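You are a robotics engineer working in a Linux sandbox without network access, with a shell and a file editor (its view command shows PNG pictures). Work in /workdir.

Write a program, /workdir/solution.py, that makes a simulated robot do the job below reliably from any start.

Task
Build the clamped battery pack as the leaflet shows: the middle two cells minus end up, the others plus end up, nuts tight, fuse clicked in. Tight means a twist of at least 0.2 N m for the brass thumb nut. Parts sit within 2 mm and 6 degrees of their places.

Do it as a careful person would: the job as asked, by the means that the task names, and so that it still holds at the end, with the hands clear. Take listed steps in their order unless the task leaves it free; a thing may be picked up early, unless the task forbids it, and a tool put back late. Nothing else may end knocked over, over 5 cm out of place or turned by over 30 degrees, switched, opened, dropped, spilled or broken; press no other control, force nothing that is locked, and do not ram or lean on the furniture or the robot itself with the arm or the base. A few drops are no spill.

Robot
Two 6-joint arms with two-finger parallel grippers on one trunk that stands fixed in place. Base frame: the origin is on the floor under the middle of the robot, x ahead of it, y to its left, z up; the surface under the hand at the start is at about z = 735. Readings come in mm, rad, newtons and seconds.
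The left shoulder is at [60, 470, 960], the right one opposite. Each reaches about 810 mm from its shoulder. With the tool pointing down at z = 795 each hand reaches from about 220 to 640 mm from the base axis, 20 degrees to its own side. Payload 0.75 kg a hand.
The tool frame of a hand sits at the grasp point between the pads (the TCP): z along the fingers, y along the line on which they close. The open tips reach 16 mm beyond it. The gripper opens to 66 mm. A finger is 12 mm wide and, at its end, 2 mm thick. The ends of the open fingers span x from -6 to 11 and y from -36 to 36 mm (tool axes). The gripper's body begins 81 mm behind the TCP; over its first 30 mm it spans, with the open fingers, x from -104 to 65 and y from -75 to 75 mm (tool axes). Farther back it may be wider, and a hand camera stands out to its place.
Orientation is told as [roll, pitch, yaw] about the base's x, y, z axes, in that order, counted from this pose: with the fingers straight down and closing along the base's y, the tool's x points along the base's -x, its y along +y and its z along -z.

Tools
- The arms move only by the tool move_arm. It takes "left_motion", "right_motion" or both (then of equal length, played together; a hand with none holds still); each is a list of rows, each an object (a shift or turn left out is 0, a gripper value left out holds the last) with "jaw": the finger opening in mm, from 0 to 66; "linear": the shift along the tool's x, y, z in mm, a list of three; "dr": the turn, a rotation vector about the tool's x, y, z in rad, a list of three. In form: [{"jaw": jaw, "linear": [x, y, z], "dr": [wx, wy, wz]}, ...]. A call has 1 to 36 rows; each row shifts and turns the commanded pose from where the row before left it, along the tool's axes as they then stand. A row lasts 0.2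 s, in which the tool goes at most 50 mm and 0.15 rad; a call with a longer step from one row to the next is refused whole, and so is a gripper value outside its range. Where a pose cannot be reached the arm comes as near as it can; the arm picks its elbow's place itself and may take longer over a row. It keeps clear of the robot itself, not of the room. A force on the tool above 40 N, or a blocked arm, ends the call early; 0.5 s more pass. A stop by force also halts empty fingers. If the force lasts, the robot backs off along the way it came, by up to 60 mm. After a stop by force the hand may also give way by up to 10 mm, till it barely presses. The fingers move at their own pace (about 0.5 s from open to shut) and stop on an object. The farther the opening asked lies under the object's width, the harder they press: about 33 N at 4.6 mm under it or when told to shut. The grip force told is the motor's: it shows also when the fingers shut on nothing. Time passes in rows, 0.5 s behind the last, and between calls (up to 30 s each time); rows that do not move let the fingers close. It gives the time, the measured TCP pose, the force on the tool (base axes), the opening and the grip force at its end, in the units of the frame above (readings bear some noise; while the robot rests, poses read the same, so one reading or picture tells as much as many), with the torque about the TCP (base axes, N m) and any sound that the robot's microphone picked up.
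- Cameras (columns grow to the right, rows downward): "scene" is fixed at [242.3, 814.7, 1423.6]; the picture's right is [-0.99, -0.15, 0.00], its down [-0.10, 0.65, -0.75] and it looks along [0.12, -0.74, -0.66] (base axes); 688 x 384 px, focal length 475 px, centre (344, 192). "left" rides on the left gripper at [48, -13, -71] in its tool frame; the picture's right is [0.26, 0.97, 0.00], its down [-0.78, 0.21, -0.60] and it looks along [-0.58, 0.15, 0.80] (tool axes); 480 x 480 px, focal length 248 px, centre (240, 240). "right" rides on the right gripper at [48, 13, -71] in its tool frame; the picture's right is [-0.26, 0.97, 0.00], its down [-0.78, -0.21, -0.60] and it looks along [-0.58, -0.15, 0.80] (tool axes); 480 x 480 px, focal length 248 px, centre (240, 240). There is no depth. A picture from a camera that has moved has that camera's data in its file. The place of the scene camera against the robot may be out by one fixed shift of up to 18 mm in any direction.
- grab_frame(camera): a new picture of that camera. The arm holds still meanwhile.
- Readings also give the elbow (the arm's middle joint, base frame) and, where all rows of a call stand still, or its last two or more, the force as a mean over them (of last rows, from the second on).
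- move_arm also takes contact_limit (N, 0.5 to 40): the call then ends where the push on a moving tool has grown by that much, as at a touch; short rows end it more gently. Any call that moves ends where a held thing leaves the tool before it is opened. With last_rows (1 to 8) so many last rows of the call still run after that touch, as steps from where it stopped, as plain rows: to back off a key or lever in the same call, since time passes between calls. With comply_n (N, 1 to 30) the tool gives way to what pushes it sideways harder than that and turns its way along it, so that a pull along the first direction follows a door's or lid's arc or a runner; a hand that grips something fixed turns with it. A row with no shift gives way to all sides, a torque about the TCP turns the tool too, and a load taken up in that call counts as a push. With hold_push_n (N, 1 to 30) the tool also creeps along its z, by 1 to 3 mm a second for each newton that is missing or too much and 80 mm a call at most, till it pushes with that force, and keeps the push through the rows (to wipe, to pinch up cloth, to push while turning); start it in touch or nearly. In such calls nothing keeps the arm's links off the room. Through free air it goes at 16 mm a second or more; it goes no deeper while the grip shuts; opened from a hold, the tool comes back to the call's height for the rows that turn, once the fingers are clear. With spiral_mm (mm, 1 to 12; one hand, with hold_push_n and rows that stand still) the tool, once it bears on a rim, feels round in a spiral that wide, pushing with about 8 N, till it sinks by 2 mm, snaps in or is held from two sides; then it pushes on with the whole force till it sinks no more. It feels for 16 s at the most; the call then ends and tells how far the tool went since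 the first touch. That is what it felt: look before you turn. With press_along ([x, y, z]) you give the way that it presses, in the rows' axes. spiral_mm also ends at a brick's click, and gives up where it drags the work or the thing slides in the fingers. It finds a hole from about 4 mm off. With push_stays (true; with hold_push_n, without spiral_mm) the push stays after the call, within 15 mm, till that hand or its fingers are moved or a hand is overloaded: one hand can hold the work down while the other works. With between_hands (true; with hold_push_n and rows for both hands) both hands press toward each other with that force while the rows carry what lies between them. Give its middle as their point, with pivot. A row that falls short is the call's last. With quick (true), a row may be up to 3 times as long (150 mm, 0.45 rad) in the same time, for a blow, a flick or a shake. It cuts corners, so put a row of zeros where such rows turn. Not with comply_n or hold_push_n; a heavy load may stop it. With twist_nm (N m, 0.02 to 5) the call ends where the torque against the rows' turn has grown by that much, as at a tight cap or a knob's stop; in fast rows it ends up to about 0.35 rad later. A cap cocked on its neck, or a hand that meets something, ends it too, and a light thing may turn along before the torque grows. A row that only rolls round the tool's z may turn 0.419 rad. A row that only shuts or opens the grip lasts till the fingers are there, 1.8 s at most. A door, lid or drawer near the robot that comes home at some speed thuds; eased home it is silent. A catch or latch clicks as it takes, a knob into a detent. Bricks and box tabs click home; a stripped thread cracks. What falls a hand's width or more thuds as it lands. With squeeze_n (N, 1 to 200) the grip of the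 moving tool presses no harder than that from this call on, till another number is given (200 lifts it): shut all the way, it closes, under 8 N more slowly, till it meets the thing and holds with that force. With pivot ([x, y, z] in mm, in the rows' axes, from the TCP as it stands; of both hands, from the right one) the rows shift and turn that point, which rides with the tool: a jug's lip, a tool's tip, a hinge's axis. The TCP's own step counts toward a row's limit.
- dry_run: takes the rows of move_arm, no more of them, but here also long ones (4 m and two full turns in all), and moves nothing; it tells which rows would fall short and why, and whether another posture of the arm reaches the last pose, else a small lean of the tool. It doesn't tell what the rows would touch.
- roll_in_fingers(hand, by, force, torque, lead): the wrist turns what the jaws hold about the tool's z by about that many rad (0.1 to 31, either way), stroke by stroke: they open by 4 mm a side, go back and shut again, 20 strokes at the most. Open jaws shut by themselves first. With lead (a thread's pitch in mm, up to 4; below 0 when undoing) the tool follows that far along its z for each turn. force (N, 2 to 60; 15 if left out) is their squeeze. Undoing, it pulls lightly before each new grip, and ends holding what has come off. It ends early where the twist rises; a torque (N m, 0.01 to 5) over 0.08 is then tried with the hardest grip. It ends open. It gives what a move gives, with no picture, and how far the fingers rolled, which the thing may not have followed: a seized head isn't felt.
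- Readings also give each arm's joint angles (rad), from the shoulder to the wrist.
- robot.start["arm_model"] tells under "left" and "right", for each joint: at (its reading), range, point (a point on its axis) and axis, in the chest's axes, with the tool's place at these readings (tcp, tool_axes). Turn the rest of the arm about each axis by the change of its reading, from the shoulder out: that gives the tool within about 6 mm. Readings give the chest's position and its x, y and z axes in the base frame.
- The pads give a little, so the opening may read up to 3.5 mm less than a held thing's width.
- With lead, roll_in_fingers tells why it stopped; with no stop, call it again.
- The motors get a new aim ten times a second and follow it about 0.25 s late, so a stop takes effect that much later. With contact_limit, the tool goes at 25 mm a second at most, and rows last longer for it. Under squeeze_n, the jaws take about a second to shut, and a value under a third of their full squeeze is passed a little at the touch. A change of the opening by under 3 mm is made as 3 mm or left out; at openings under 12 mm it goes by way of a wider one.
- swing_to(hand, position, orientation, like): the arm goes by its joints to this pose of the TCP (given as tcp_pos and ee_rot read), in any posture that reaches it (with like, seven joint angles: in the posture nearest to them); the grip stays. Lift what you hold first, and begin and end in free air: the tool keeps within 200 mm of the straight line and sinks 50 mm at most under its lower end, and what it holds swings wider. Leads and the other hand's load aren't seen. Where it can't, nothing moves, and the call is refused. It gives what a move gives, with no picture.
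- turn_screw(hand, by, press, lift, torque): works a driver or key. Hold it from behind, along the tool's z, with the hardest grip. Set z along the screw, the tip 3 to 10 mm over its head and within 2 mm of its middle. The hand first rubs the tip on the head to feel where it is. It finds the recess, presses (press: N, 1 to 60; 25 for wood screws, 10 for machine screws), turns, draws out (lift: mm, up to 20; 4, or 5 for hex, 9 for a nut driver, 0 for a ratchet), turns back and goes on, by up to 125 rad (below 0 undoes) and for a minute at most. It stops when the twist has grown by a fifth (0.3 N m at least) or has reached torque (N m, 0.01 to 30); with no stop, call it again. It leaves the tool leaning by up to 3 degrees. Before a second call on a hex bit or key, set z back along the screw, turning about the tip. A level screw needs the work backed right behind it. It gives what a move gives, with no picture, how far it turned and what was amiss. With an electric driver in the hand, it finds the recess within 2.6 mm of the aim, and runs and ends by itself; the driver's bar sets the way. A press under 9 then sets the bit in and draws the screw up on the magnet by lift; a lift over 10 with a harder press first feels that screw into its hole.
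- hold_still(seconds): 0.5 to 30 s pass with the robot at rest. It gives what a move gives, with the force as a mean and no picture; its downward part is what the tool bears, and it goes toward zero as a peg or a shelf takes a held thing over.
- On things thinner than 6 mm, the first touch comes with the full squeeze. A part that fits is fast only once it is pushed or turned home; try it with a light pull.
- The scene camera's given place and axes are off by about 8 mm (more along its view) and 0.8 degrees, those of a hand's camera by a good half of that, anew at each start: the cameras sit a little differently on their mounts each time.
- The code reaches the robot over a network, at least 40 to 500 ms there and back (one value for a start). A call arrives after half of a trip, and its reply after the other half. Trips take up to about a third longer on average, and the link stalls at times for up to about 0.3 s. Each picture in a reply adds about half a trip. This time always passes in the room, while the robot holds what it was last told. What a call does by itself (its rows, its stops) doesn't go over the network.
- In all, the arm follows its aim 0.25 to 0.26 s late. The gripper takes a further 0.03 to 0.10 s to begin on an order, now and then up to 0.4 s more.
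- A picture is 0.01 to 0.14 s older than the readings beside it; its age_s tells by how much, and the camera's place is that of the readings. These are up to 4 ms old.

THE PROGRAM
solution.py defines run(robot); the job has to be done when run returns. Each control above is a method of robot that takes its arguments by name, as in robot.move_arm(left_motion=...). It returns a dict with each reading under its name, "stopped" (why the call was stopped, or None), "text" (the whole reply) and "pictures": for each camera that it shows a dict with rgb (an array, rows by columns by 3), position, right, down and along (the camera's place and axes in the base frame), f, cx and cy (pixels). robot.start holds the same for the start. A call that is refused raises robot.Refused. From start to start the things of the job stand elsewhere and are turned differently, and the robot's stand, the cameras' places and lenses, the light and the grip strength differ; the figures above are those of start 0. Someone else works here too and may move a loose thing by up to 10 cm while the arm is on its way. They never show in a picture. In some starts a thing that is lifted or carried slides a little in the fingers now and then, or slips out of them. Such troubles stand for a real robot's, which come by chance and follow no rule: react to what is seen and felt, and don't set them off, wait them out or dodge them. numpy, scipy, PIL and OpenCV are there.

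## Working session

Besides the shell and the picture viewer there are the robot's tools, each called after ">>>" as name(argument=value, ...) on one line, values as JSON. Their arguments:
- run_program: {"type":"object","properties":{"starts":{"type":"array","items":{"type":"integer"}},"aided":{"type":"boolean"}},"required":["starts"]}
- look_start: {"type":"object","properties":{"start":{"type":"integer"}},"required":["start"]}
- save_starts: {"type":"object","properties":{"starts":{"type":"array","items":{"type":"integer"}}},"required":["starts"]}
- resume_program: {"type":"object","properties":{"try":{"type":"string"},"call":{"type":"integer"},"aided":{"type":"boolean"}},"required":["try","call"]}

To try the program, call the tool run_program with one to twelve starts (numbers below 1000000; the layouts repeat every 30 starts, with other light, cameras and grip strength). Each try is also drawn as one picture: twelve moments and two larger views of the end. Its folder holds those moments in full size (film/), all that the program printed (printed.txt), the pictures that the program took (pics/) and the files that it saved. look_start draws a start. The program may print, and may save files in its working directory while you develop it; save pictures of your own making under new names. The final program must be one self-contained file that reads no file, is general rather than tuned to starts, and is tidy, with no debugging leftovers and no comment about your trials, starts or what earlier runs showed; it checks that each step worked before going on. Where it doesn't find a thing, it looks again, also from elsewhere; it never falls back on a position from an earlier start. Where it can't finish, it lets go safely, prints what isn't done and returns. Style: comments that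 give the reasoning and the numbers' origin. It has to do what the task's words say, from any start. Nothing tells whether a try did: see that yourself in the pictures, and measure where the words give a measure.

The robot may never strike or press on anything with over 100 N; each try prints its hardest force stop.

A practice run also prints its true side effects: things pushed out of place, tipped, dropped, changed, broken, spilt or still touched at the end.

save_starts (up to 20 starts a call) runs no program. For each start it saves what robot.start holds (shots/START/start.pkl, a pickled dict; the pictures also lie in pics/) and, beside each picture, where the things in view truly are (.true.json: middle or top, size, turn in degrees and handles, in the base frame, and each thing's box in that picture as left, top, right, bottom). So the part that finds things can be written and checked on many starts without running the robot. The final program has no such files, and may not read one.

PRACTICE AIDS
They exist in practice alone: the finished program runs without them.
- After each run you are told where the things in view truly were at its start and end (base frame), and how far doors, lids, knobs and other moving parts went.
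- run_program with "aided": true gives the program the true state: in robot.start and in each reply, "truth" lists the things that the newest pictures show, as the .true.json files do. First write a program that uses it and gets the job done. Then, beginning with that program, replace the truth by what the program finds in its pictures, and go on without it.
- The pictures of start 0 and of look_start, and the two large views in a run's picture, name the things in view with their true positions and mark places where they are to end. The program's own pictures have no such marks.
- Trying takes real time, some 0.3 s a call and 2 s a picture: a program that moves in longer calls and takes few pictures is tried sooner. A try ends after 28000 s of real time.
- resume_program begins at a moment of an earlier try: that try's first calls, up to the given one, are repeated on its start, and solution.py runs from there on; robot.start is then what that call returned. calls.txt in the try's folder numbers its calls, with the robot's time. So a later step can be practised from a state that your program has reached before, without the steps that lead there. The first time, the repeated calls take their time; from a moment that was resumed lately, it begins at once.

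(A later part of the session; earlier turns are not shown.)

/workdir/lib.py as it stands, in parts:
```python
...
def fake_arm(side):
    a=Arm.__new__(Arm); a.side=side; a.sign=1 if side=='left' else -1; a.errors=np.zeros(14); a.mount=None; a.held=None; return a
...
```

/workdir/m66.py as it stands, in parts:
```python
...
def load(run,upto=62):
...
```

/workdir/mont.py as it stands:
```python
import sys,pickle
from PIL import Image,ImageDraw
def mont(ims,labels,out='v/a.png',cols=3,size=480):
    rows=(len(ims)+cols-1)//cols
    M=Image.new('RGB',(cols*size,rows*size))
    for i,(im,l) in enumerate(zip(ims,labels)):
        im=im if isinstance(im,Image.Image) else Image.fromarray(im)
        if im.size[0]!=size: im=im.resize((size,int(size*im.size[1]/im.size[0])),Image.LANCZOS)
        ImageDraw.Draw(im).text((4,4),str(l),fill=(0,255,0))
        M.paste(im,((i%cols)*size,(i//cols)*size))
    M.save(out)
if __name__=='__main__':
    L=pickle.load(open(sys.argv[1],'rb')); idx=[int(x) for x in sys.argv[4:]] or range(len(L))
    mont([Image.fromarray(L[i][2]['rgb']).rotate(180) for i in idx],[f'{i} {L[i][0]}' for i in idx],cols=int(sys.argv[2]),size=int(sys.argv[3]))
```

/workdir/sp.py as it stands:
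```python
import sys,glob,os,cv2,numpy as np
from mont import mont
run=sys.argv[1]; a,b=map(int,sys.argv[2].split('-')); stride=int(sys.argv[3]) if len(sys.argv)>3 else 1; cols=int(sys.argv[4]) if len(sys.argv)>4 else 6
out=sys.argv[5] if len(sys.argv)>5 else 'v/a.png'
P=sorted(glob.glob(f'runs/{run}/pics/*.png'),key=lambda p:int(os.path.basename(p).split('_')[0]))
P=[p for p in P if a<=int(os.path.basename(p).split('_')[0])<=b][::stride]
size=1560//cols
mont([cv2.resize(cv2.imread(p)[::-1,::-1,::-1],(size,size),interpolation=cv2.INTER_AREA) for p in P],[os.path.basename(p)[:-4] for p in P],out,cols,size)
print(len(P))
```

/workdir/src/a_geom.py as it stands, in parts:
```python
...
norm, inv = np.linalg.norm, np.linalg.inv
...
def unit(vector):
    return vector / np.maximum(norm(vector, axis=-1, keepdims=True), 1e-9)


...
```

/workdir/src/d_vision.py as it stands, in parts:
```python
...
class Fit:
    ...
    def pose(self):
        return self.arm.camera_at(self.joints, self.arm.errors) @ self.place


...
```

View /workdir/runs/046_start191/film.png

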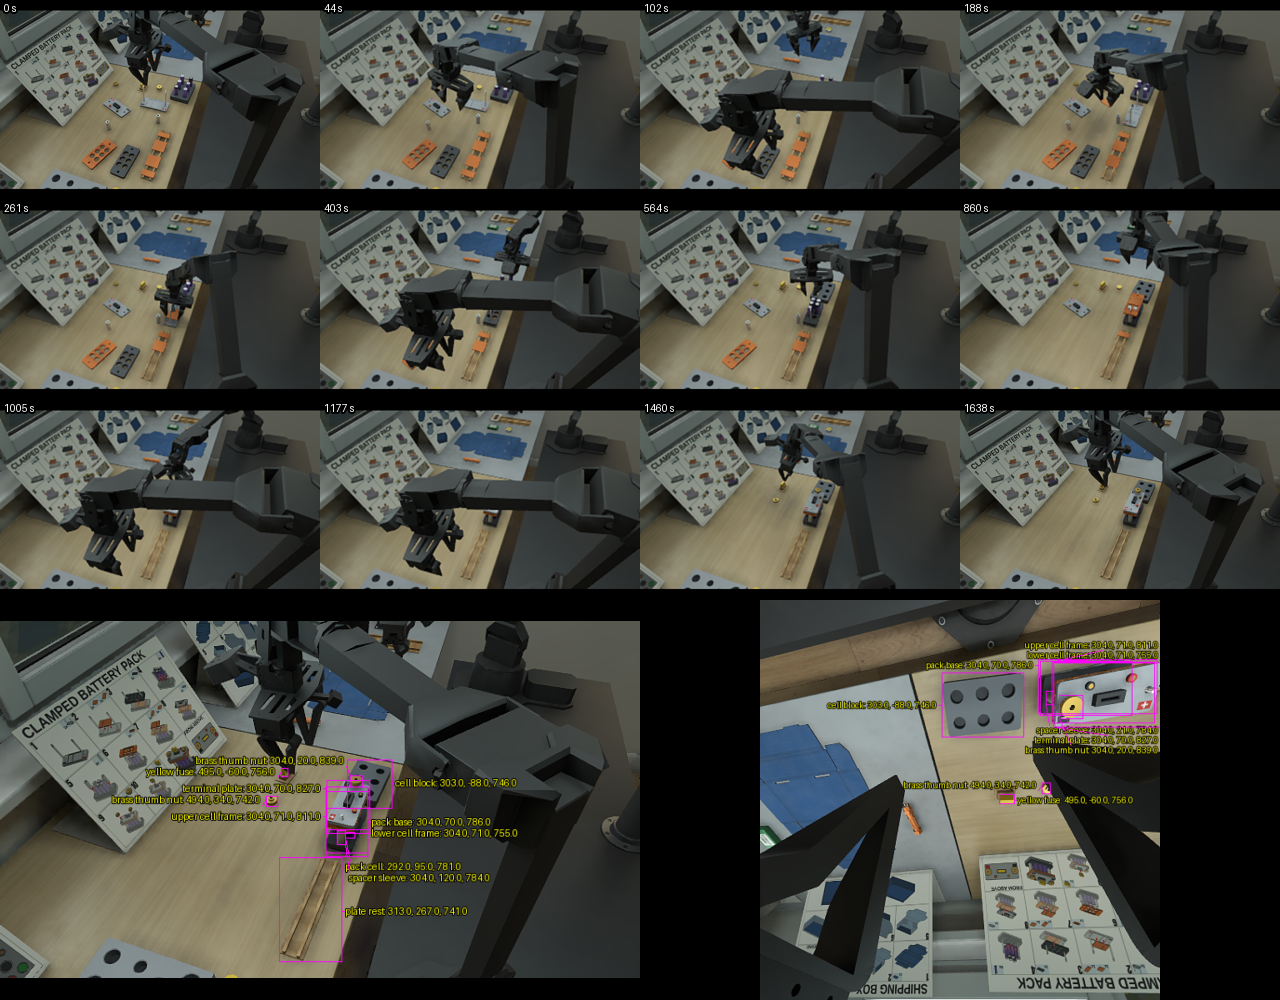

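```bash
cd /workdir && ls runs/046_start191/pics | grep png | tail -75 | tr '\n' ' '; echo; awk '$2>=900{printf "%s:%d:%s ", $1,$2,substr($4,1,2)}' runs/046_start191/calls.txt; python3 sp.py 046_start191 600-2000 1 10 v/a.png
```

```text
545_left.png 547_left.png 551_left.png 554_left.png 557_left.png 563_left.png 567_right.png 570_right.png 572_right.png 575_right.png 578_right.png 585_right.png 588_right.png 592_right.png 600_left.png 603_left.png 608_left.png 611_left.png 614_left.png 617_left.png 620_left.png 624_right.png 627_right.png 632_left.png 635_left.png 638_left.png 641_left.png 644_left.png 648_right.png 651_right.png 656_left.png 659_left.png 662_left.png 665_left.png 668_left.png 672_right.png 675_right.png 680_left.png 683_left.png 686_left.png 689_left.png 693_right.png 696_right.png 700_left.png 704_left.png 708_right.png 711_right.png 716_left.png 720_left.png 723_left.png 727_left.png 730_left.png 733_left.png 738_right.png 741_right.png 745_left.png 748_left.png 751_left.png 755_left.png 759_right.png 762_right.png 766_left.png 769_left.png 772_left.png 775_left.png 778_left.png 783_right.png 786_right.png 790_left.png 793_left.png 796_left.png 800_right.png 803_right.png 807_left.png 811_left.png 
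474:900:mo 475:901:mo 476:901:gr 477:903:mo 478:904:mo 479:904:gr 480:905:mo 481:908:mo 482:908:gr 483:909:sw 484:917:mo 485:918:mo 486:918:gr 487:919:sw 488:927:mo 489:933:mo 490:933:gr 491:935:sw 492:939:mo 493:939:gr 494:941:mo 495:943:mo 496:943:gr 497:945:mo 498:945:gr 499:947:sw 500:954:mo 501:954:gr 502:957:mo 503:958:mo 504:958:gr 505:960:mo 506:961:mo 507:961:gr 508:963:mo 509:964:mo 510:965:mo 511:967:mo 512:970:mo 513:970:gr 514:976:mo 515:977:sw 516:983:mo 517:983:gr 518:985:mo 519:986:mo 520:987:gr 521:989:mo 522:989:gr 523:990:sw 524:995:mo 525:995:gr 526:997:mo 527:999:mo 528:999:gr 529:1001:mo 530:1002:mo 531:1003:mo 532:1005:mo 533:1007:mo 534:1007:gr 535:1009:sw 536:1013:mo 537:1013:gr 538:1016:mo 539:1018:mo 540:1019:mo 541:1019:gr 542:1021:mo 543:1022:sw 544:1025:mo 545:1026:sw 546:1033:mo 547:1034:sw 548:1040:mo 549:1040:gr 550:1041:sw 551:1049:mo 552:1049:gr 553:1050:sw 554:1058:mo 555:1060:mo 556:1060:gr 557:1061:sw 558:1068:mo 559:1068:gr 560:1070:sw 561:1076:mo 562:1076:gr 563:1078:sw 564:1081:mo 565:1081:gr 566:1082:sw 567:1087:mo 568:1088:gr 569:1094:mo 570:1095:sw 571:1101:mo 572:1101:gr 573:1102:sw 574:1107:mo 575:1107:gr 576:1114:mo 577:1115:sw 578:1122:mo 579:1122:gr 580:1123:sw 581:1130:mo 582:1130:gr 583:1132:sw 584:1139:mo 585:1139:gr 586:1140:sw 587:1144:mo 588:1145:gr 589:1146:sw 590:1150:mo 591:1151:gr 592:1157:mo 593:1158:sw 594:1164:mo 595:1164:gr 596:1165:sw 597:1169:mo 598:1170:gr 599:1177:mo 600:1178:sw 601:1184:mo 602:1184:gr 603:1185:sw 604:1192:mo 605:1192:gr 606:1195:sw 607:1201:mo 608:1201:gr 609:1203:sw 610:1206:mo 611:1206:gr 612:1207:sw 613:1212:mo 614:1212:gr 615:1219:mo 616:1220:sw 617:1226:mo 618:1226:gr 619:1227:sw 620:1231:mo 621:1232:gr 622:1240:mo 623:1240:sw 624:1247:mo 625:1247:gr 626:1249:sw 627:1256:mo 628:1257:gr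 629:1258:sw 630:1262:mo 631:1262:gr 632:1263:sw 633:1268:mo 634:1268:gr 635:1275:mo 636:1276:sw 637:1281:mo 638:1281:gr 639:1282:sw 640:1287:mo 641:1287:gr 642:1295:mo 643:1296:sw 644:1302:mo 645:1302:gr 646:1303:sw 647:1310:mo 648:1310:gr 649:1319:mo 650:1320:sw 651:1326:mo 652:1326:gr 653:1327:sw 654:1335:mo 655:1335:gr 656:1344:mo 657:1347:mo 658:1348:sw 659:1353:mo 660:1354:gr 661:1355:sw 662:1363:mo 663:1363:mo 664:1364:gr 665:1366:sw 666:1374:mo 667:1374:gr 668:1375:sw 669:1383:mo 670:1383:gr 671:1385:sw 672:1392:mo 673:1392:gr 674:1393:sw 675:1399:mo 676:1400:gr 677:1409:mo 678:1410:mo 679:1411:sw 680:1416:mo 681:1416:gr 682:1417:sw 683:1422:mo 684:1422:gr 685:1431:mo 686:1432:sw 687:1438:mo 688:1438:gr 689:1441:sw 690:1448:mo 691:1448:gr 692:1450:sw 693:1453:mo 694:1453:gr 695:1454:sw 696:1459:mo 697:1459:gr 698:1467:mo 699:1468:sw 700:1473:mo 701:1473:gr 702:1474:sw 703:1479:mo 704:1479:gr 705:1487:mo 706:1488:sw 707:1494:mo 708:1494:gr 709:1496:sw 710:1502:mo 711:1503:gr 712:1506:sw 713:1511:mo 714:1512:gr 715:1514:sw 716:1519:mo 717:1519:gr 718:1520:sw 719:1525:mo 720:1525:gr 721:1532:mo 722:1533:sw 723:1538:mo 724:1538:gr 725:1539:sw 726:1544:mo 727:1544:gr 728:1552:mo 729:1553:sw 730:1560:mo 731:1560:gr 732:1563:sw 733:1570:mo 734:1571:gr 735:1572:sw 736:1577:mo 737:1577:gr 738:1584:mo 739:1585:sw 740:1591:mo 741:1591:gr 742:1592:sw 743:1597:mo 744:1597:gr 745:1605:mo 746:1606:sw 747:1612:mo 748:1612:gr 749:1613:sw 750:1620:mo 751:1620:gr 752:1623:sw 753:1631:mo 754:1632:sw 755:1633:mo 756:1635:sw 757:1637:sw 61
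```

View /workdir/v/a.png

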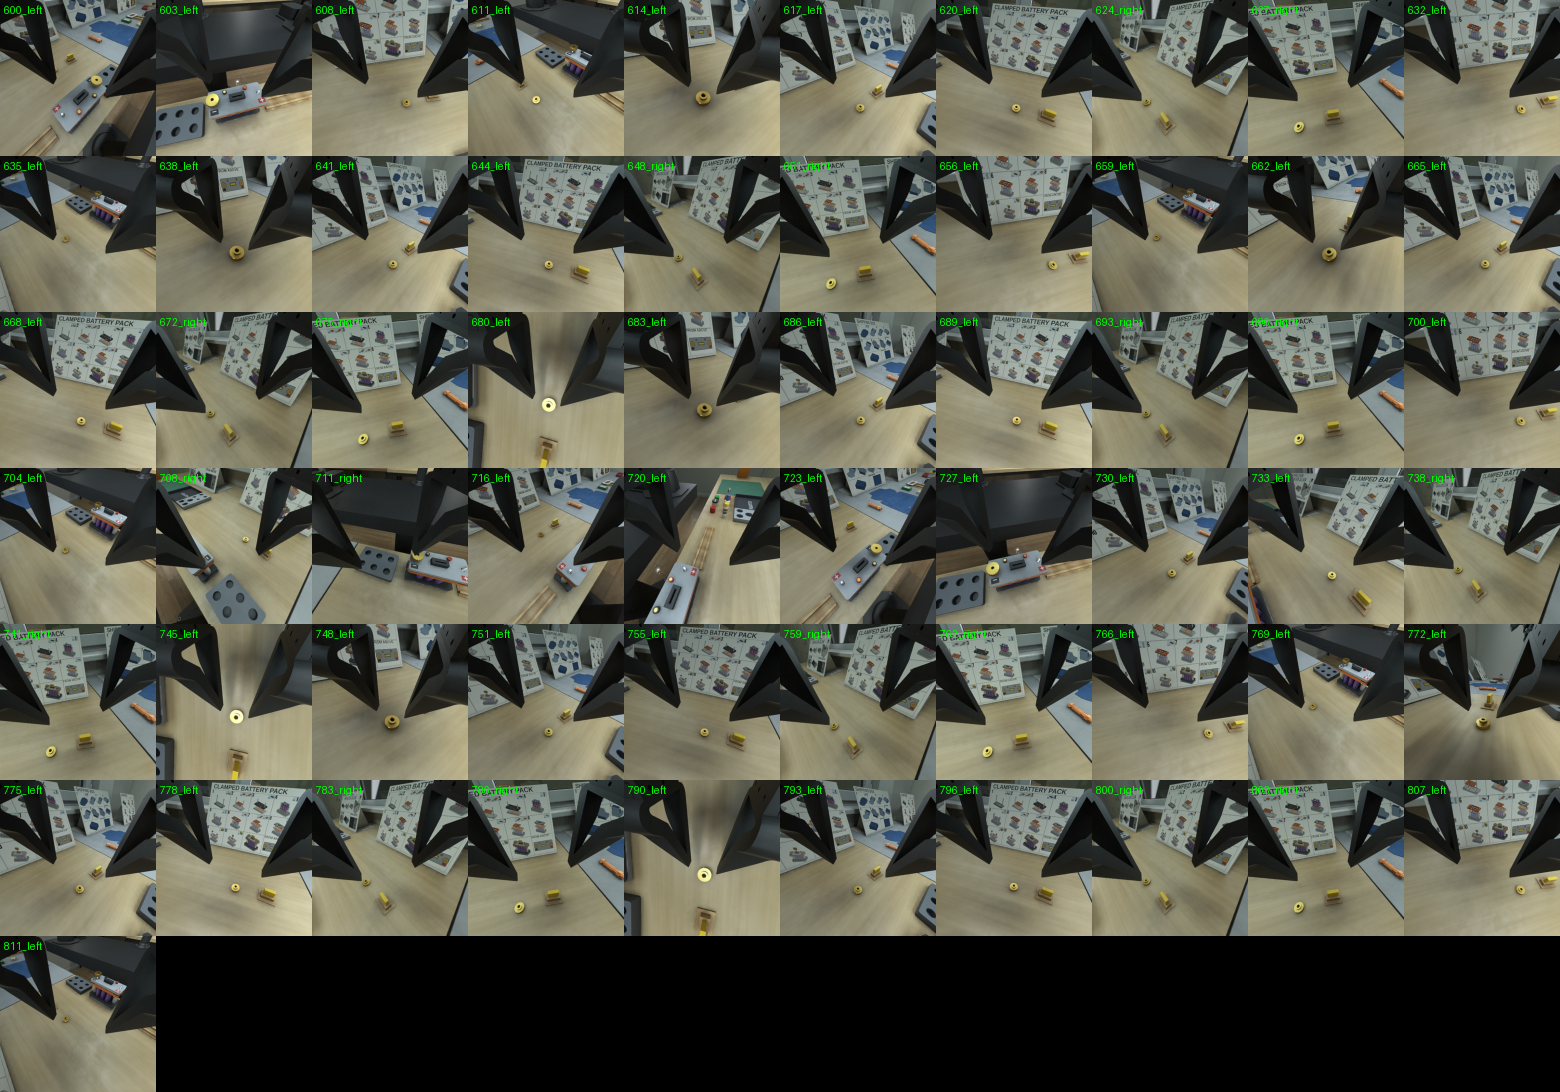

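```bash
cd /workdir && sed -n 196,290p src/c_shapes.py; for n in 751 773 802 816 836; do python3 -c "
import json;d=json.load(open('runs/046_start187/pics/${n}_left.json'));print($n,d['position'],d['along'],d['down'])"; done; cat > m92.py <<'EOF'
from lib import *
import json
R,L=fake_arm('right'),fake_arm('left'); R.bend=L.bend=1
d=json.load(open('runs/046_start187/pics/773_left.json')); cam=pose(d['position'],np.array([d['right'],d['down'],d['along']]).T)
along, right = unit(np.array([-0.578, 0.152, 0.802])), np.array([0.256, 0.967, 0]); right=unit(right-along*(along@right))
tcp=cam@inv(pose((48,-13,-71),np.c_[right,np.cross(along,right),along])); print('left tcp',tcp[:3,3].round())
EOF
python3 m92.py; python3 sp.py 046_start187 743-850 1 8 v/a.png
```

```text
                some = points[points[:, 2] // 4 == level]
                pattern.append((name, some[:, 2].mean(), some[:, :2], weight * len(some) / len(points)))
        return Stance(self.shape, [move @ rest for rest in self.rests], pattern, False)

    def mishaps(self, heights):
        """What a fall can make of it: lying on things of these heights, or leaning on them from the bench."""
        moves = [pose(Z * height) for height in heights]
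        for axis in (X, -X, Y, -Y) if self.shape in SLABS + PLATES else () if self.round else (Y, -Y):
            for tilt in np.arange(12, 70, 12) * DEG:       # a fit makes up for half a step
                move = pose(axes=rot(axis * tilt))
                moves.append(pose(-Z * carry(move @ self.rests[0], self.shape.skin)[:, 2].min()) @ move)
        return [self.moved(move) for move in moves]


def oblong(colour, half_x, half_y, z):
    def rim(grow):
        corners = np.array([(1, 1), (-1, 1), (-1, -1), (1, -1), (1, 1)]) * (half_x + grow, half_y + grow)
        return np.vstack([np.linspace(a, b, 11)[1::2] for a, b in zip(corners, corners[1:])])
    return [(colour, z, rim(-2.5), 0.5), (colour, z, rim(3), -0.5)]


def circle(radius):
    return about(2, np.linspace(0, 2 * math.pi, 12, endpoint=False))[:, :2, 0] * radius


def washer(colour, radius, z):
    return [(colour, z, circle(0.68 * radius), 0.5), (colour, z, circle(0.5), -0.25),
            (colour, z, circle(radius + 3), -0.25)]


def standing_cell(floor, in_block):
    """A bright cap over a purple side, with or without the block's grey round it."""
    return [('white', floor + 65, circle(4.5), 0.3), ('white', floor + 65, circle(9.5), -0.2),
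            *(('purple', floor + z, np.zeros((1, 2)), 0.1) for z in (24, 32, 40)),
            ('grey', BLOCK_TOP, circle(14), 0.2 if in_block else -0.2)]


def lying(length, radius):
    """A thing on its side, its middle over the origin, pointing either way along x."""
    return [pose(Z * radius, rot(Z * turn) @ rot(Y * 90 * DEG) @ rot(Z * 90 * DEG)) @ pose(-Z * length / 2)
            for turn in (0, math.pi)]


EITHER_WAY = [pose(), flat(0, 0, 0, math.pi)]
END_OVER_END = pose(Z * 65, rot(X * math.pi))                # of a cell
LOOKALIKE = {BASE: EITHER_WAY[1], UPPER: EITHER_WAY[1], TERMINAL: EITHER_WAY[1], CELL: END_OVER_END,
             WIDE: flat(0, 0, 0, 90 * DEG)}
RACK, BLOCK_FLOOR, BLOCK_TOP, FUSE_STAND = 12, 4, 20, 6      # how high the rack, cell block and stand carry their parts
WELL = Shape('cell block').solid((-21, -21, 0), (21, 21, BLOCK_TOP))
STAND = Shape('fuse stand').solid((-16, -7, -FUSE_STAND), (16, 7, 9))       # in the fuse's frame
STANCES = [
    Stance(UPPER, EITHER_WAY, oblong('orange', 62, 28, 7)),
    Stance(LOWER, [pose()], oblong('grey', 62, 28, 12)),
    Stance(BASE, EITHER_WAY, oblong('grey', 62, 29, 10)),
    Stance(TERMINAL, EITHER_WAY, oblong('grey', 62, 28, 8)),
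    *(Stance(plate, [pose(Z * z)], oblong('orange', half, 23, z + 4), usual=z > 0)
      for plate, half in ((WIDE, 22.5), (NARROW, 10.5)) for z in (RACK, 0)),
    Stance(CELL, [pose(Z * BLOCK_FLOOR), pose(Z * BLOCK_FLOOR) @ END_OVER_END], standing_cell(BLOCK_FLOOR, True)),
    Stance(CELL, [pose(), END_OVER_END], standing_cell(0, False)),
    Stance(CELL, lying(65, 9)[:1], oblong('purple', 29, 9, 9), usual=False),
    Stance(SLEEVE, [pose()], washer('white', 8, 46)),
    Stance(SLEEVE, lying(46, 8)[:1], oblong('white', 23, 8, 8), usual=False),
    Stance(NUT, [pose()], washer('yellow', 12.4, 14)),
    Stance(NUT, lying(19, 12.4), oblong('yellow', 6, 12.4, 12.4), usual=False),
    Stance(FUSE, [pose(Z * FUSE_STAND)], oblong('yellow', 14.5, 4.5, FUSE_STAND + 30)),
    Stance(FUSE, lying(40, 4.5), oblong('yellow', 10, 14.5, 9)),
    Stance(PACK, EITHER_WAY, oblong('grey', 62, 28, 91)),
]


def on_bench(shape):
    """A shape's stances on the bare bench."""
    return [stance for stance in STANCES
            if stance.shape is shape and carry(stance.rests[0], shape.skin)[:, 2].min() < 1]


def finger_edges(jaw):
    """The fingers' edges that their own camera sees against the bench, in the hand frame."""
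    shape = Shape('fingers')
    for side in (1, -1):
        for start, end, weight, gap in (((4.8, 0, 0), (-4.9, 0, 0), 1, 1),
                                        ((-4.9, 0, 0), (-26.7, 6.05, -60.7), 1, 2),
                                        ((4.8, 2.03, 0), (12.7, 19.1, -39), 1, 1.5),
                                        ((-2, 2, -19.5), (-21, 7.4, -71.7), 0.5, 2)):
            shape.line(*(np.add(p, Y * jaw / 2) * (1, side, 1) for p in (start, end)), X, -Z, weight, gap)
    return shape


def finger_hulls(jaw):
    """Corners of the convex pieces of both fingers: tapered blade, knuckle and carriage."""
    pieces = [[(x, y, 0) for x in (-4.9, 4.8) for y in (0, 2)]
              + [(x, y, z) for x, z in ((16.1, -55.7), (-28.5, -65.7)) for y in (5, 26.5)],
              [(x, y, z) for x, z in ((16.1, -54.7), (26, -62), (26.5, -71), (20, -85), (-33.5, -85), (-33.5, -70),
                                      (-26.5, -60.7)) for y in (5, 27)]]
    return [(np.array(piece) + Y * jaw / 2) * (1, side, 1) for piece in pieces for side in (1, -1)]
751 [339.0, 76.4, 922.2] [-0.1839, 0.5232, -0.8322] [-0.2853, 0.7817, 0.5545]
773 [340.8, 180.0, 968.8] [-0.2577, 0.4895, -0.8331] [-0.4065, 0.7273, 0.553]
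802 [344.8, 183.4, 940.8] [-0.2519, 0.5003, -0.8284] [-0.4045, 0.7231, 0.5598]
816 [337.7, 174.0, 940.6] [-0.2641, 0.485, -0.8337] [-0.396, 0.7337, 0.5522]
836 [298.7, 216.9, 937.2] [0.2595, -0.5767, -0.7747] [0.2986, -0.715, 0.6322]
left tcp [319. 220. 895.]
9
```

View /workdir/v/a.png

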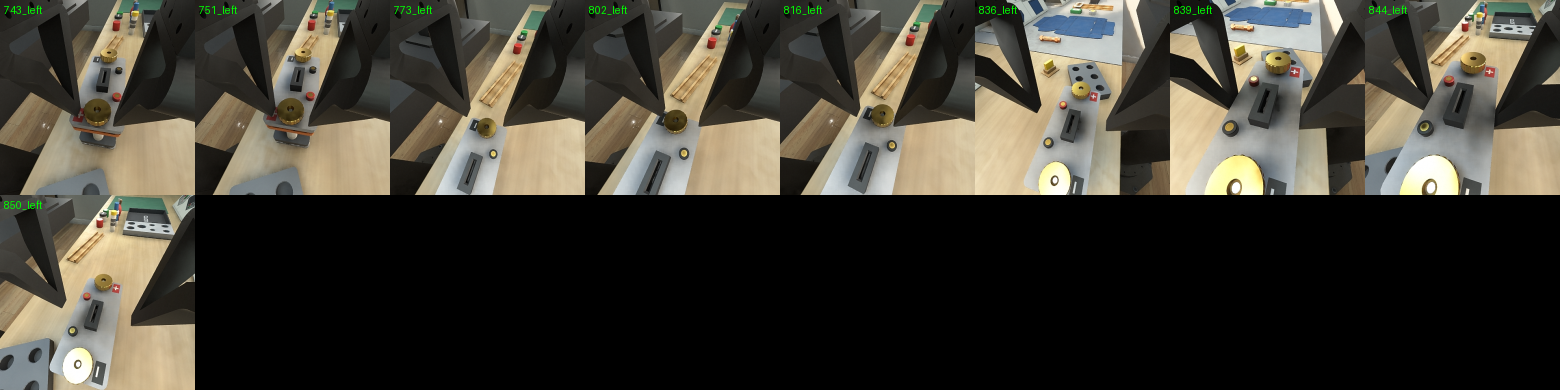

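```bash
cd /workdir && sed -n 1,116p src/c_shapes.py | grep -v '^$' | sed -n 5,110p; sed -n 180,192p src/c_shapes.py; python3 - <<'EOF'
import cv2,numpy as np
from mont import mont
ims=[]
for n,c in ((680,(258,287)),(683,(249,303)),(748,(245,327)),(772,(244,307)),(614,(243,304)),(662,(251,304))):
    im=cv2.imread(f'runs/046_start191/pics/{n}_left.png')[::-1,::-1,::-1]
    ims.append(cv2.resize(im[c[1]-35:c[1]+35,c[0]-35:c[0]+35],(260,260),interpolation=cv2.INTER_CUBIC))
mont(ims,['']*6,'v/a.png',6,260)
EOF
sed -n 1,200p p_dev.py | head -70; cat m72.py | head -24
```

```text
class Shape:
    """Edges to look for, and the solids that the part is made of."""
    def __init__(self, name, ends=2, crease=1.0):
        self.name = name
        self.crease = crease               # how much an edge counts where both of its faces show
        self.ends = ends                   # 1: its two ends differ, 2: they are alike, 0: it is round
        self.edges = np.zeros((0, 13))     # point, tangent, normals of the two faces that meet, weight
        self.boxes, self.posts = [], []
    def add(self, points, tangent, face, other_face, weight):
        columns = [np.broadcast_to(c, points.shape) for c in (points, tangent, face, other_face)]
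        self.edges = np.vstack([self.edges, np.c_[np.hstack(columns), np.full(len(points), weight)]])
        return self
    def line(self, start, end, face=Z, other_face=Z, weight=1.0, gap=2.5):
        way = np.subtract(end, start)
        shares = np.linspace(0, 1, max(2, int(norm(way) / gap)) + 2)[1:-1, None]
        return self.add(start + shares * way, unit(way), face, other_face, weight)
    def rectangle(self, x, y, half_x, half_y, z, weight=1.0, gap=1.5):
        corners = [(x + i * half_x, y + j * half_y, z) for i, j in ((1, 1), (-1, 1), (-1, -1), (1, -1))]
        for k in range(4):
            self.line(corners[k - 1], corners[k], weight=weight, gap=gap)
        return self
    def ring(self, x, y, radius, z, weight=1.0, face=Z, wall=False):
        """A circle on a face, on a wall (with no face), or where the two meet."""
        out = about(2, np.linspace(0, 2 * math.pi, max(12, int(2.5 * radius)), endpoint=False))[..., 0]
        face = out if face is None else face
        return self.add(out * radius + (x, y, z), np.cross(Z, out), face, out if wall else face, weight)
    def box(self, half_x, half_y, low, high, corner=0.0, foot=0.3, gap=2.5, x=0.0):
        """A block.  Its foot counts little by default, as it lies in the block's own shadow."""
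        for out, along, depth, length in ((X, Y, half_x, half_y), (Y, X, half_y, half_x)):
            for side in (out, -out):
                middle, reach = X * x + side * depth, along * (length - corner)
                self.line(middle - reach + Z * high, middle + reach + Z * high, side, Z, 1.0, gap)
                self.line(middle - reach + Z * low, middle + reach + Z * low, side, -Z, foot, gap)
        for i, j in ((1, 1), (-1, 1), (-1, -1), (1, -1)) if not corner else ():
            upright = np.array([x + i * half_x, j * half_y, 0])
            self.line(upright + Z * low, upright + Z * high, i * X, j * Y, 0.7, gap)
        return self.solid((x - half_x, -half_y, low), (x + half_x, half_y, high))
    def solid(self, low, high):
        self.boxes.append(np.array([low, high], float))
        return self
    def post(self, x, y, radius, low, high, weight=1.0, foot=0.3, top=1.0):
        self.posts.append((x, y, radius, low, high, weight))
        return self.ring(x, y, radius, high, top, Z, True).ring(x, y, radius, low, foot, -Z, True)
    def samples(self, eye):
        """Points, tangents and weights of the edges that face an eye, with the posts' silhouettes."""
        edges = self.edges.copy()
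        sight = unit(eye - edges[:, :3])
        one, other = (sight * edges[:, 6:9]).sum(1) > 0.08, (sight * edges[:, 9:12]).sum(1) > 0.08
        edges[one & other, 12] *= self.crease
        parts = [edges[(one | other) & (edges[:, 12] > 0)]]
        for x, y, radius, low, high, weight in self.posts:
            away = eye[:2] - (x, y)
            half = math.acos(min(1, radius / norm(away)))
            for angle in math.atan2(away[1], away[0]) + np.array([half, -half]) if half > 0.3 else ():
                foot = np.array([x + radius * math.cos(angle), y + radius * math.sin(angle), 0])
                parts.append(Shape('').line(foot + Z * low, foot + Z * high, weight=weight).edges)
        edges = np.vstack(parts)
        broadside = norm(np.cross(edges[:, 3:6], unit(eye - edges[:, :3])), axis=1)  # seen end on, an edge says little
        return edges[:, :3], edges[:, 3:6], edges[:, 12] * broadside
    def hides(self, points, eye, grow=-0.4):
        """Which points the solids, grown by so much, hide from the eye."""
        ray = eye - points
        ray[np.abs(ray) < 1e-6] = 1e-6
        hidden = np.zeros(len(points), bool)
        for low, high in self.boxes:
            a, b = (low - grow - points) / ray, (high + grow - points) / ray
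            hidden |= np.maximum(np.minimum(a, b).max(1), 0) < np.minimum(np.maximum(a, b).min(1), 1)
        for x, y, radius, low, high, _ in self.posts:
            off, square = points[:, :2] - (x, y), (ray[:, :2] ** 2).sum(1)
            nearest = -(off * ray[:, :2]).sum(1) / square
            half = np.sqrt(np.maximum(nearest ** 2 - ((off ** 2).sum(1) - (radius + grow) ** 2) / square, 0))
            a, b = (low - grow - points[:, 2]) / ray[:, 2], (high + grow - points[:, 2]) / ray[:, 2]
            hidden |= (np.maximum(np.maximum(nearest - half, np.minimum(a, b)), 0)
                       < np.minimum(np.minimum(nearest + half, np.maximum(a, b)), 1))
        return hidden
    def skin(self):
        """Points about 3 mm apart on the solids, for working out clearances."""
        span = lambda low, high: np.linspace(low, high, int((high - low) / 3) + 2)
        parts = []
        for low, high in self.boxes:
            points = grid(*map(span, low, high))
            parts.append(points[((points == low) | (points == high))[:, :2].any(1) | (points[:, 2] == high[2])])
        for x, y, radius, low, high, _ in self.posts:
            angle, z = grid(span(0, 2 * math.pi * radius)[1:] / radius, span(low, high)).T
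            parts.append(np.c_[x + radius * np.cos(angle), y + radius * np.sin(angle), z])
        return np.vstack(parts)
    def hulls(self):
        """The corners of each solid."""
        return [grid(*box.T) for box in self.boxes] + [
            np.array([(x + i, y + j, z) for i, j in circle(radius) for z in (low, high)])
            for x, y, radius, low, high, _ in self.posts]
    def middle(self):
        return (self.skin.min(0) + self.skin.max(0)) / 2

class Stance:
    """A way that a part can rest on the bench, and the pattern of colour that it then shows."""

    def __init__(self, shape, rests, pattern, usual=True):
        self.shape, self.rests = shape, rests      # its possible poses in the pattern's frame
        self.pattern = pattern                     # (colour, height, points, weight); weight below 0: not this colour
        self.usual = usual                         # False: only after a fall
        self.round = shape.ends == 0 and rests[0][2, 2] > 0.5

    def moved(self, move):
        """The same stance, raised or tilted.  Its pattern is cut into level slices of 4 mm."""
        pattern = []
import pickle,copyreg,traceback,os,time,json,sys
_SH={s.name:s for s in list(COUNTS)+[RODS,WELL,STAND,PACK]}
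class _P(pickle.Pickler):
    def persistent_id(s,o):
        if isinstance(o,Shape) and o.name in _SH: return o.name
        if isinstance(o,Rec): return 'robot'
        if isinstance(o,Task): return 'task%d'%TASKS.index(o)
def _load(f,robot):
    class U(pickle.Unpickler):
        def persistent_load(s,p): return robot if p=='robot' else TASKS[int(p[4:])] if p.startswith('task') else _SH[p]
        def find_class(s,m,n): return globals()[n] if n in('Job','Arm','World','Thing','Fit','Move') else super().find_class(m,n)
    return U(f).load()
class _P2(_P):
    def reducer_override(s,o):
        if type(o).__name__ in('Job','Arm','World','Thing','Fit','Move'): return (copyreg._reconstructor,(dict,dict,{'__cls':type(o).__name__}),None,None,iter(o.__dict__.items()))
        return NotImplemented
def _thaw(o,seen):
    if id(o) in seen: return seen[id(o)]
    if isinstance(o,dict) and '__cls' in o:
        x=seen[id(o)]=object.__new__(globals()[o['__cls']]); x.__dict__.update({k:_thaw(v,seen) for k,v in o.items() if k!='__cls'}); return x
    if isinstance(o,dict): return {k:_thaw(v,seen) for k,v in o.items()}
    if isinstance(o,list):
        x=seen[id(o)]=[]; x+=[_thaw(v,seen) for v in o]; return x
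    return o
def thaw(path,robot):
    k,n,j=_load(open(path,'rb'),robot); return k,n,_thaw(j,{})
class Rec:
    Refused=Exception
    def __init__(s,robot): s.r=robot; s.start=robot.start; s.n=0; s.f=open('rec.pkl','wb'); s.Refused=robot.Refused; s.dump('start',{},robot.start); s.t=0
    def dump(s,name,kw,rep):
        rep=dict(rep); rep['pictures']={c:{k:v for k,v in p.items() if k!='rgb'} for c,p in (rep.get('pictures') or {}).items()}; pickle.dump((s.n,name,kw,rep),s.f); s.f.flush()
    def __getattr__(s,name):
        def call(**kw):
            s.n+=1; rep=getattr(s.r,name)(**kw); s.dump(name,kw,rep); s.t=rep.get('t',s.t)
            if rep.get('heard'): LOG('NOTE heard',name,rep['heard'])
            if rep.get('stopped') or 'out of reach' in rep['text'] or 'would meet' in rep['text']: LOG('!!',name,rep.get('stopped'),'' if rep.get('stopped') else rep['text'][:160].replace('\n',' '))
            return rep
        return call
R=None; LOGF=None; CFG={}
def LOG(*a,loud=False):
    t=' '.join(np.array2string(np.asarray(x,float),precision=1,suppress_small=True,separator=',').replace(' ','') if isinstance(x,(np.ndarray,tuple)) else ('%.2f'%x if isinstance(x,float) else str(x)) for x in a)
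    LOGF.write(f'{R.n:4d} {R.t:6.0f} {t}\n'); LOGF.flush()
    if loud: print(R.n,t)
def six(T): v=unstep(T); return np.r_[v[:3],v[3:]/DEG]
def wrapm(cls,name,before=None,after=None):
    f=getattr(cls,name)
    def g(s,*a,**k):
        c=before(s,*a,**k) if before else None
        r=f(s,*a,**k)
        if after: after(s,c,r,*a,**k)
        return r
    setattr(cls,name,g)
FITS=[('none',None)]*3; TQ=[]
def _fit(v,c,r,shape,guess,prior,blockers=(),*a,**k): v.__dict__.setdefault('drawn',[]).append((shape,r,blockers)); FITS[:]=FITS[-3:]+[(shape.name,r)]
def fs(k=-1): n,f=FITS[k]; return f'{n[:4]}:'+('%.2f/%.2f'%(f.share,f.shown) if f else 'None')
def instrument():
    wrapm(View,'fit',after=_fit)
    wrapm(Arm,'land',lambda s,*a,**k:R.n,lambda s,c,r,hand,*a,**k:LOG('  land',r,R.n-c,(s.hand-hand)[:3,3],'F',s.force))
    wrapm(Arm,'line',None,lambda s,c,r,hand,pace=10,**k:pace<5 and LOG('  line z%.1f'%(hand[2,3]-TABLE),(s.hand-hand)[:3,3],'F',s.force))
    wrapm(Arm,'grip',None,lambda s,c,r,j,**k:LOG('  grip',float(j),s.jaw))
    wrapm(Job,'recover',lambda s,t:LOG(' RECOVER',str(t)[:90],loud=True))
    wrapm(Job,'find_pack',lambda s:s.pack,lambda s,c,r:LOG(' FINDPACK',six(inv(c)@s.pack)))
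    wrapm(World,'forget',lambda s,t:LOG(' FORGET',t.shape.name,t.middle))
    wrapm(Job,'check_held',lambda s,v,*a:v.arm.held.grip,lambda s,c,r,v,*a:LOG('  held',r,fs(),six(v.arm.held.grip@inv(c))))
    wrapm(Job,'sight_pack',lambda s,*a,**k:s.pack,lambda s,c,r,*a,**k:LOG('  pack',r,fs(-2),fs(),six(inv(c)@s.pack)))
    wrapm(Job,'offset',None,lambda s,c,r,v,task,thing,span:LOG('  offset',thing.shape.name,fs(),None if r is None else s.miss(thing,s.pack@thing.seat@r),None if r is None else six(r)[3:]))
    wrapm(Job,'inspect',None,lambda s,c,r,v,task,*a:task in s.done or LOG(' NOT SEATED',task.words,loud=True))
    wrapm(Job,'pick',lambda s,t,m:(LOG(' pick',t.shape.name,t.middle,m.arm.side,'cost',float(m.cost),'w',float(m.width),'lean %.0f'%(angle_between((t.pose@m.grip)[:3,2],-Z)/DEG),'to',m.end[:3,3]),t.pose)[1],lambda s,c,r,t,m:LOG('  picked',r,fs(),(t.pose-c)[:3,3]))
    wrapm(Job,'aim',None,lambda s,c,r,arm,*a:LOG('  miss',s.miss(arm.held),six(inv(s.pack@arm.held.seat)@arm.held.pose)[3:]))
    wrapm(Job,'sink',None,lambda s,c,r,*a:LOG('  sink',r))
import sys,os
from ck import *
from rec import recs
from sh import files
def views_at(job,run,ns):
    RR=recs(run); by={r[0]:r for r in RR}; F=files(run); V=[]
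    for n in ns:
        n=min(F,key=lambda k:abs(k-n)); side=by[n][2]['camera']; arm=job.arms[side=='right']
        m=max(k for k in by if k<n and f'{side}_joint angles' in by[k][3]); arm.read(by[m][3])
        V.append(View(dict(by[n][3]['pictures'][side],rgb=cv2.imread(F[n])[...,::-1].copy()),arm))
    return V
def setup(run,k,shape,near,lost):
    job=job_at(run,k); w=job.world
    for t in w.things+w.stays: t.__dict__.setdefault('askew',False); t.__dict__.setdefault('twists',[0,0])
    for a in job.arms: a.__dict__.setdefault('heard','')
    t=min(w.all(shape),key=lambda t:norm(t.middle[:2]-near)); w.forget(t); w.last_seen[shape]=np.array(lost,float); return job
def trials_of(self,shape,views):
    trials=[]
    for host in self.things:
        if norm(host.middle[:2] - self.last_seen[shape][:2]) < 170:
            top = carry(host.pose, host.shape.hulls[0])[:, 2].max()
            spots = np.insert(MAP[distance_to(host.footprint()) < 6], 2, top, axis=1)
            for rest in rests_on_bench(shape):
                for yaw in np.arange(0, math.pi, 5 * DEG):
```

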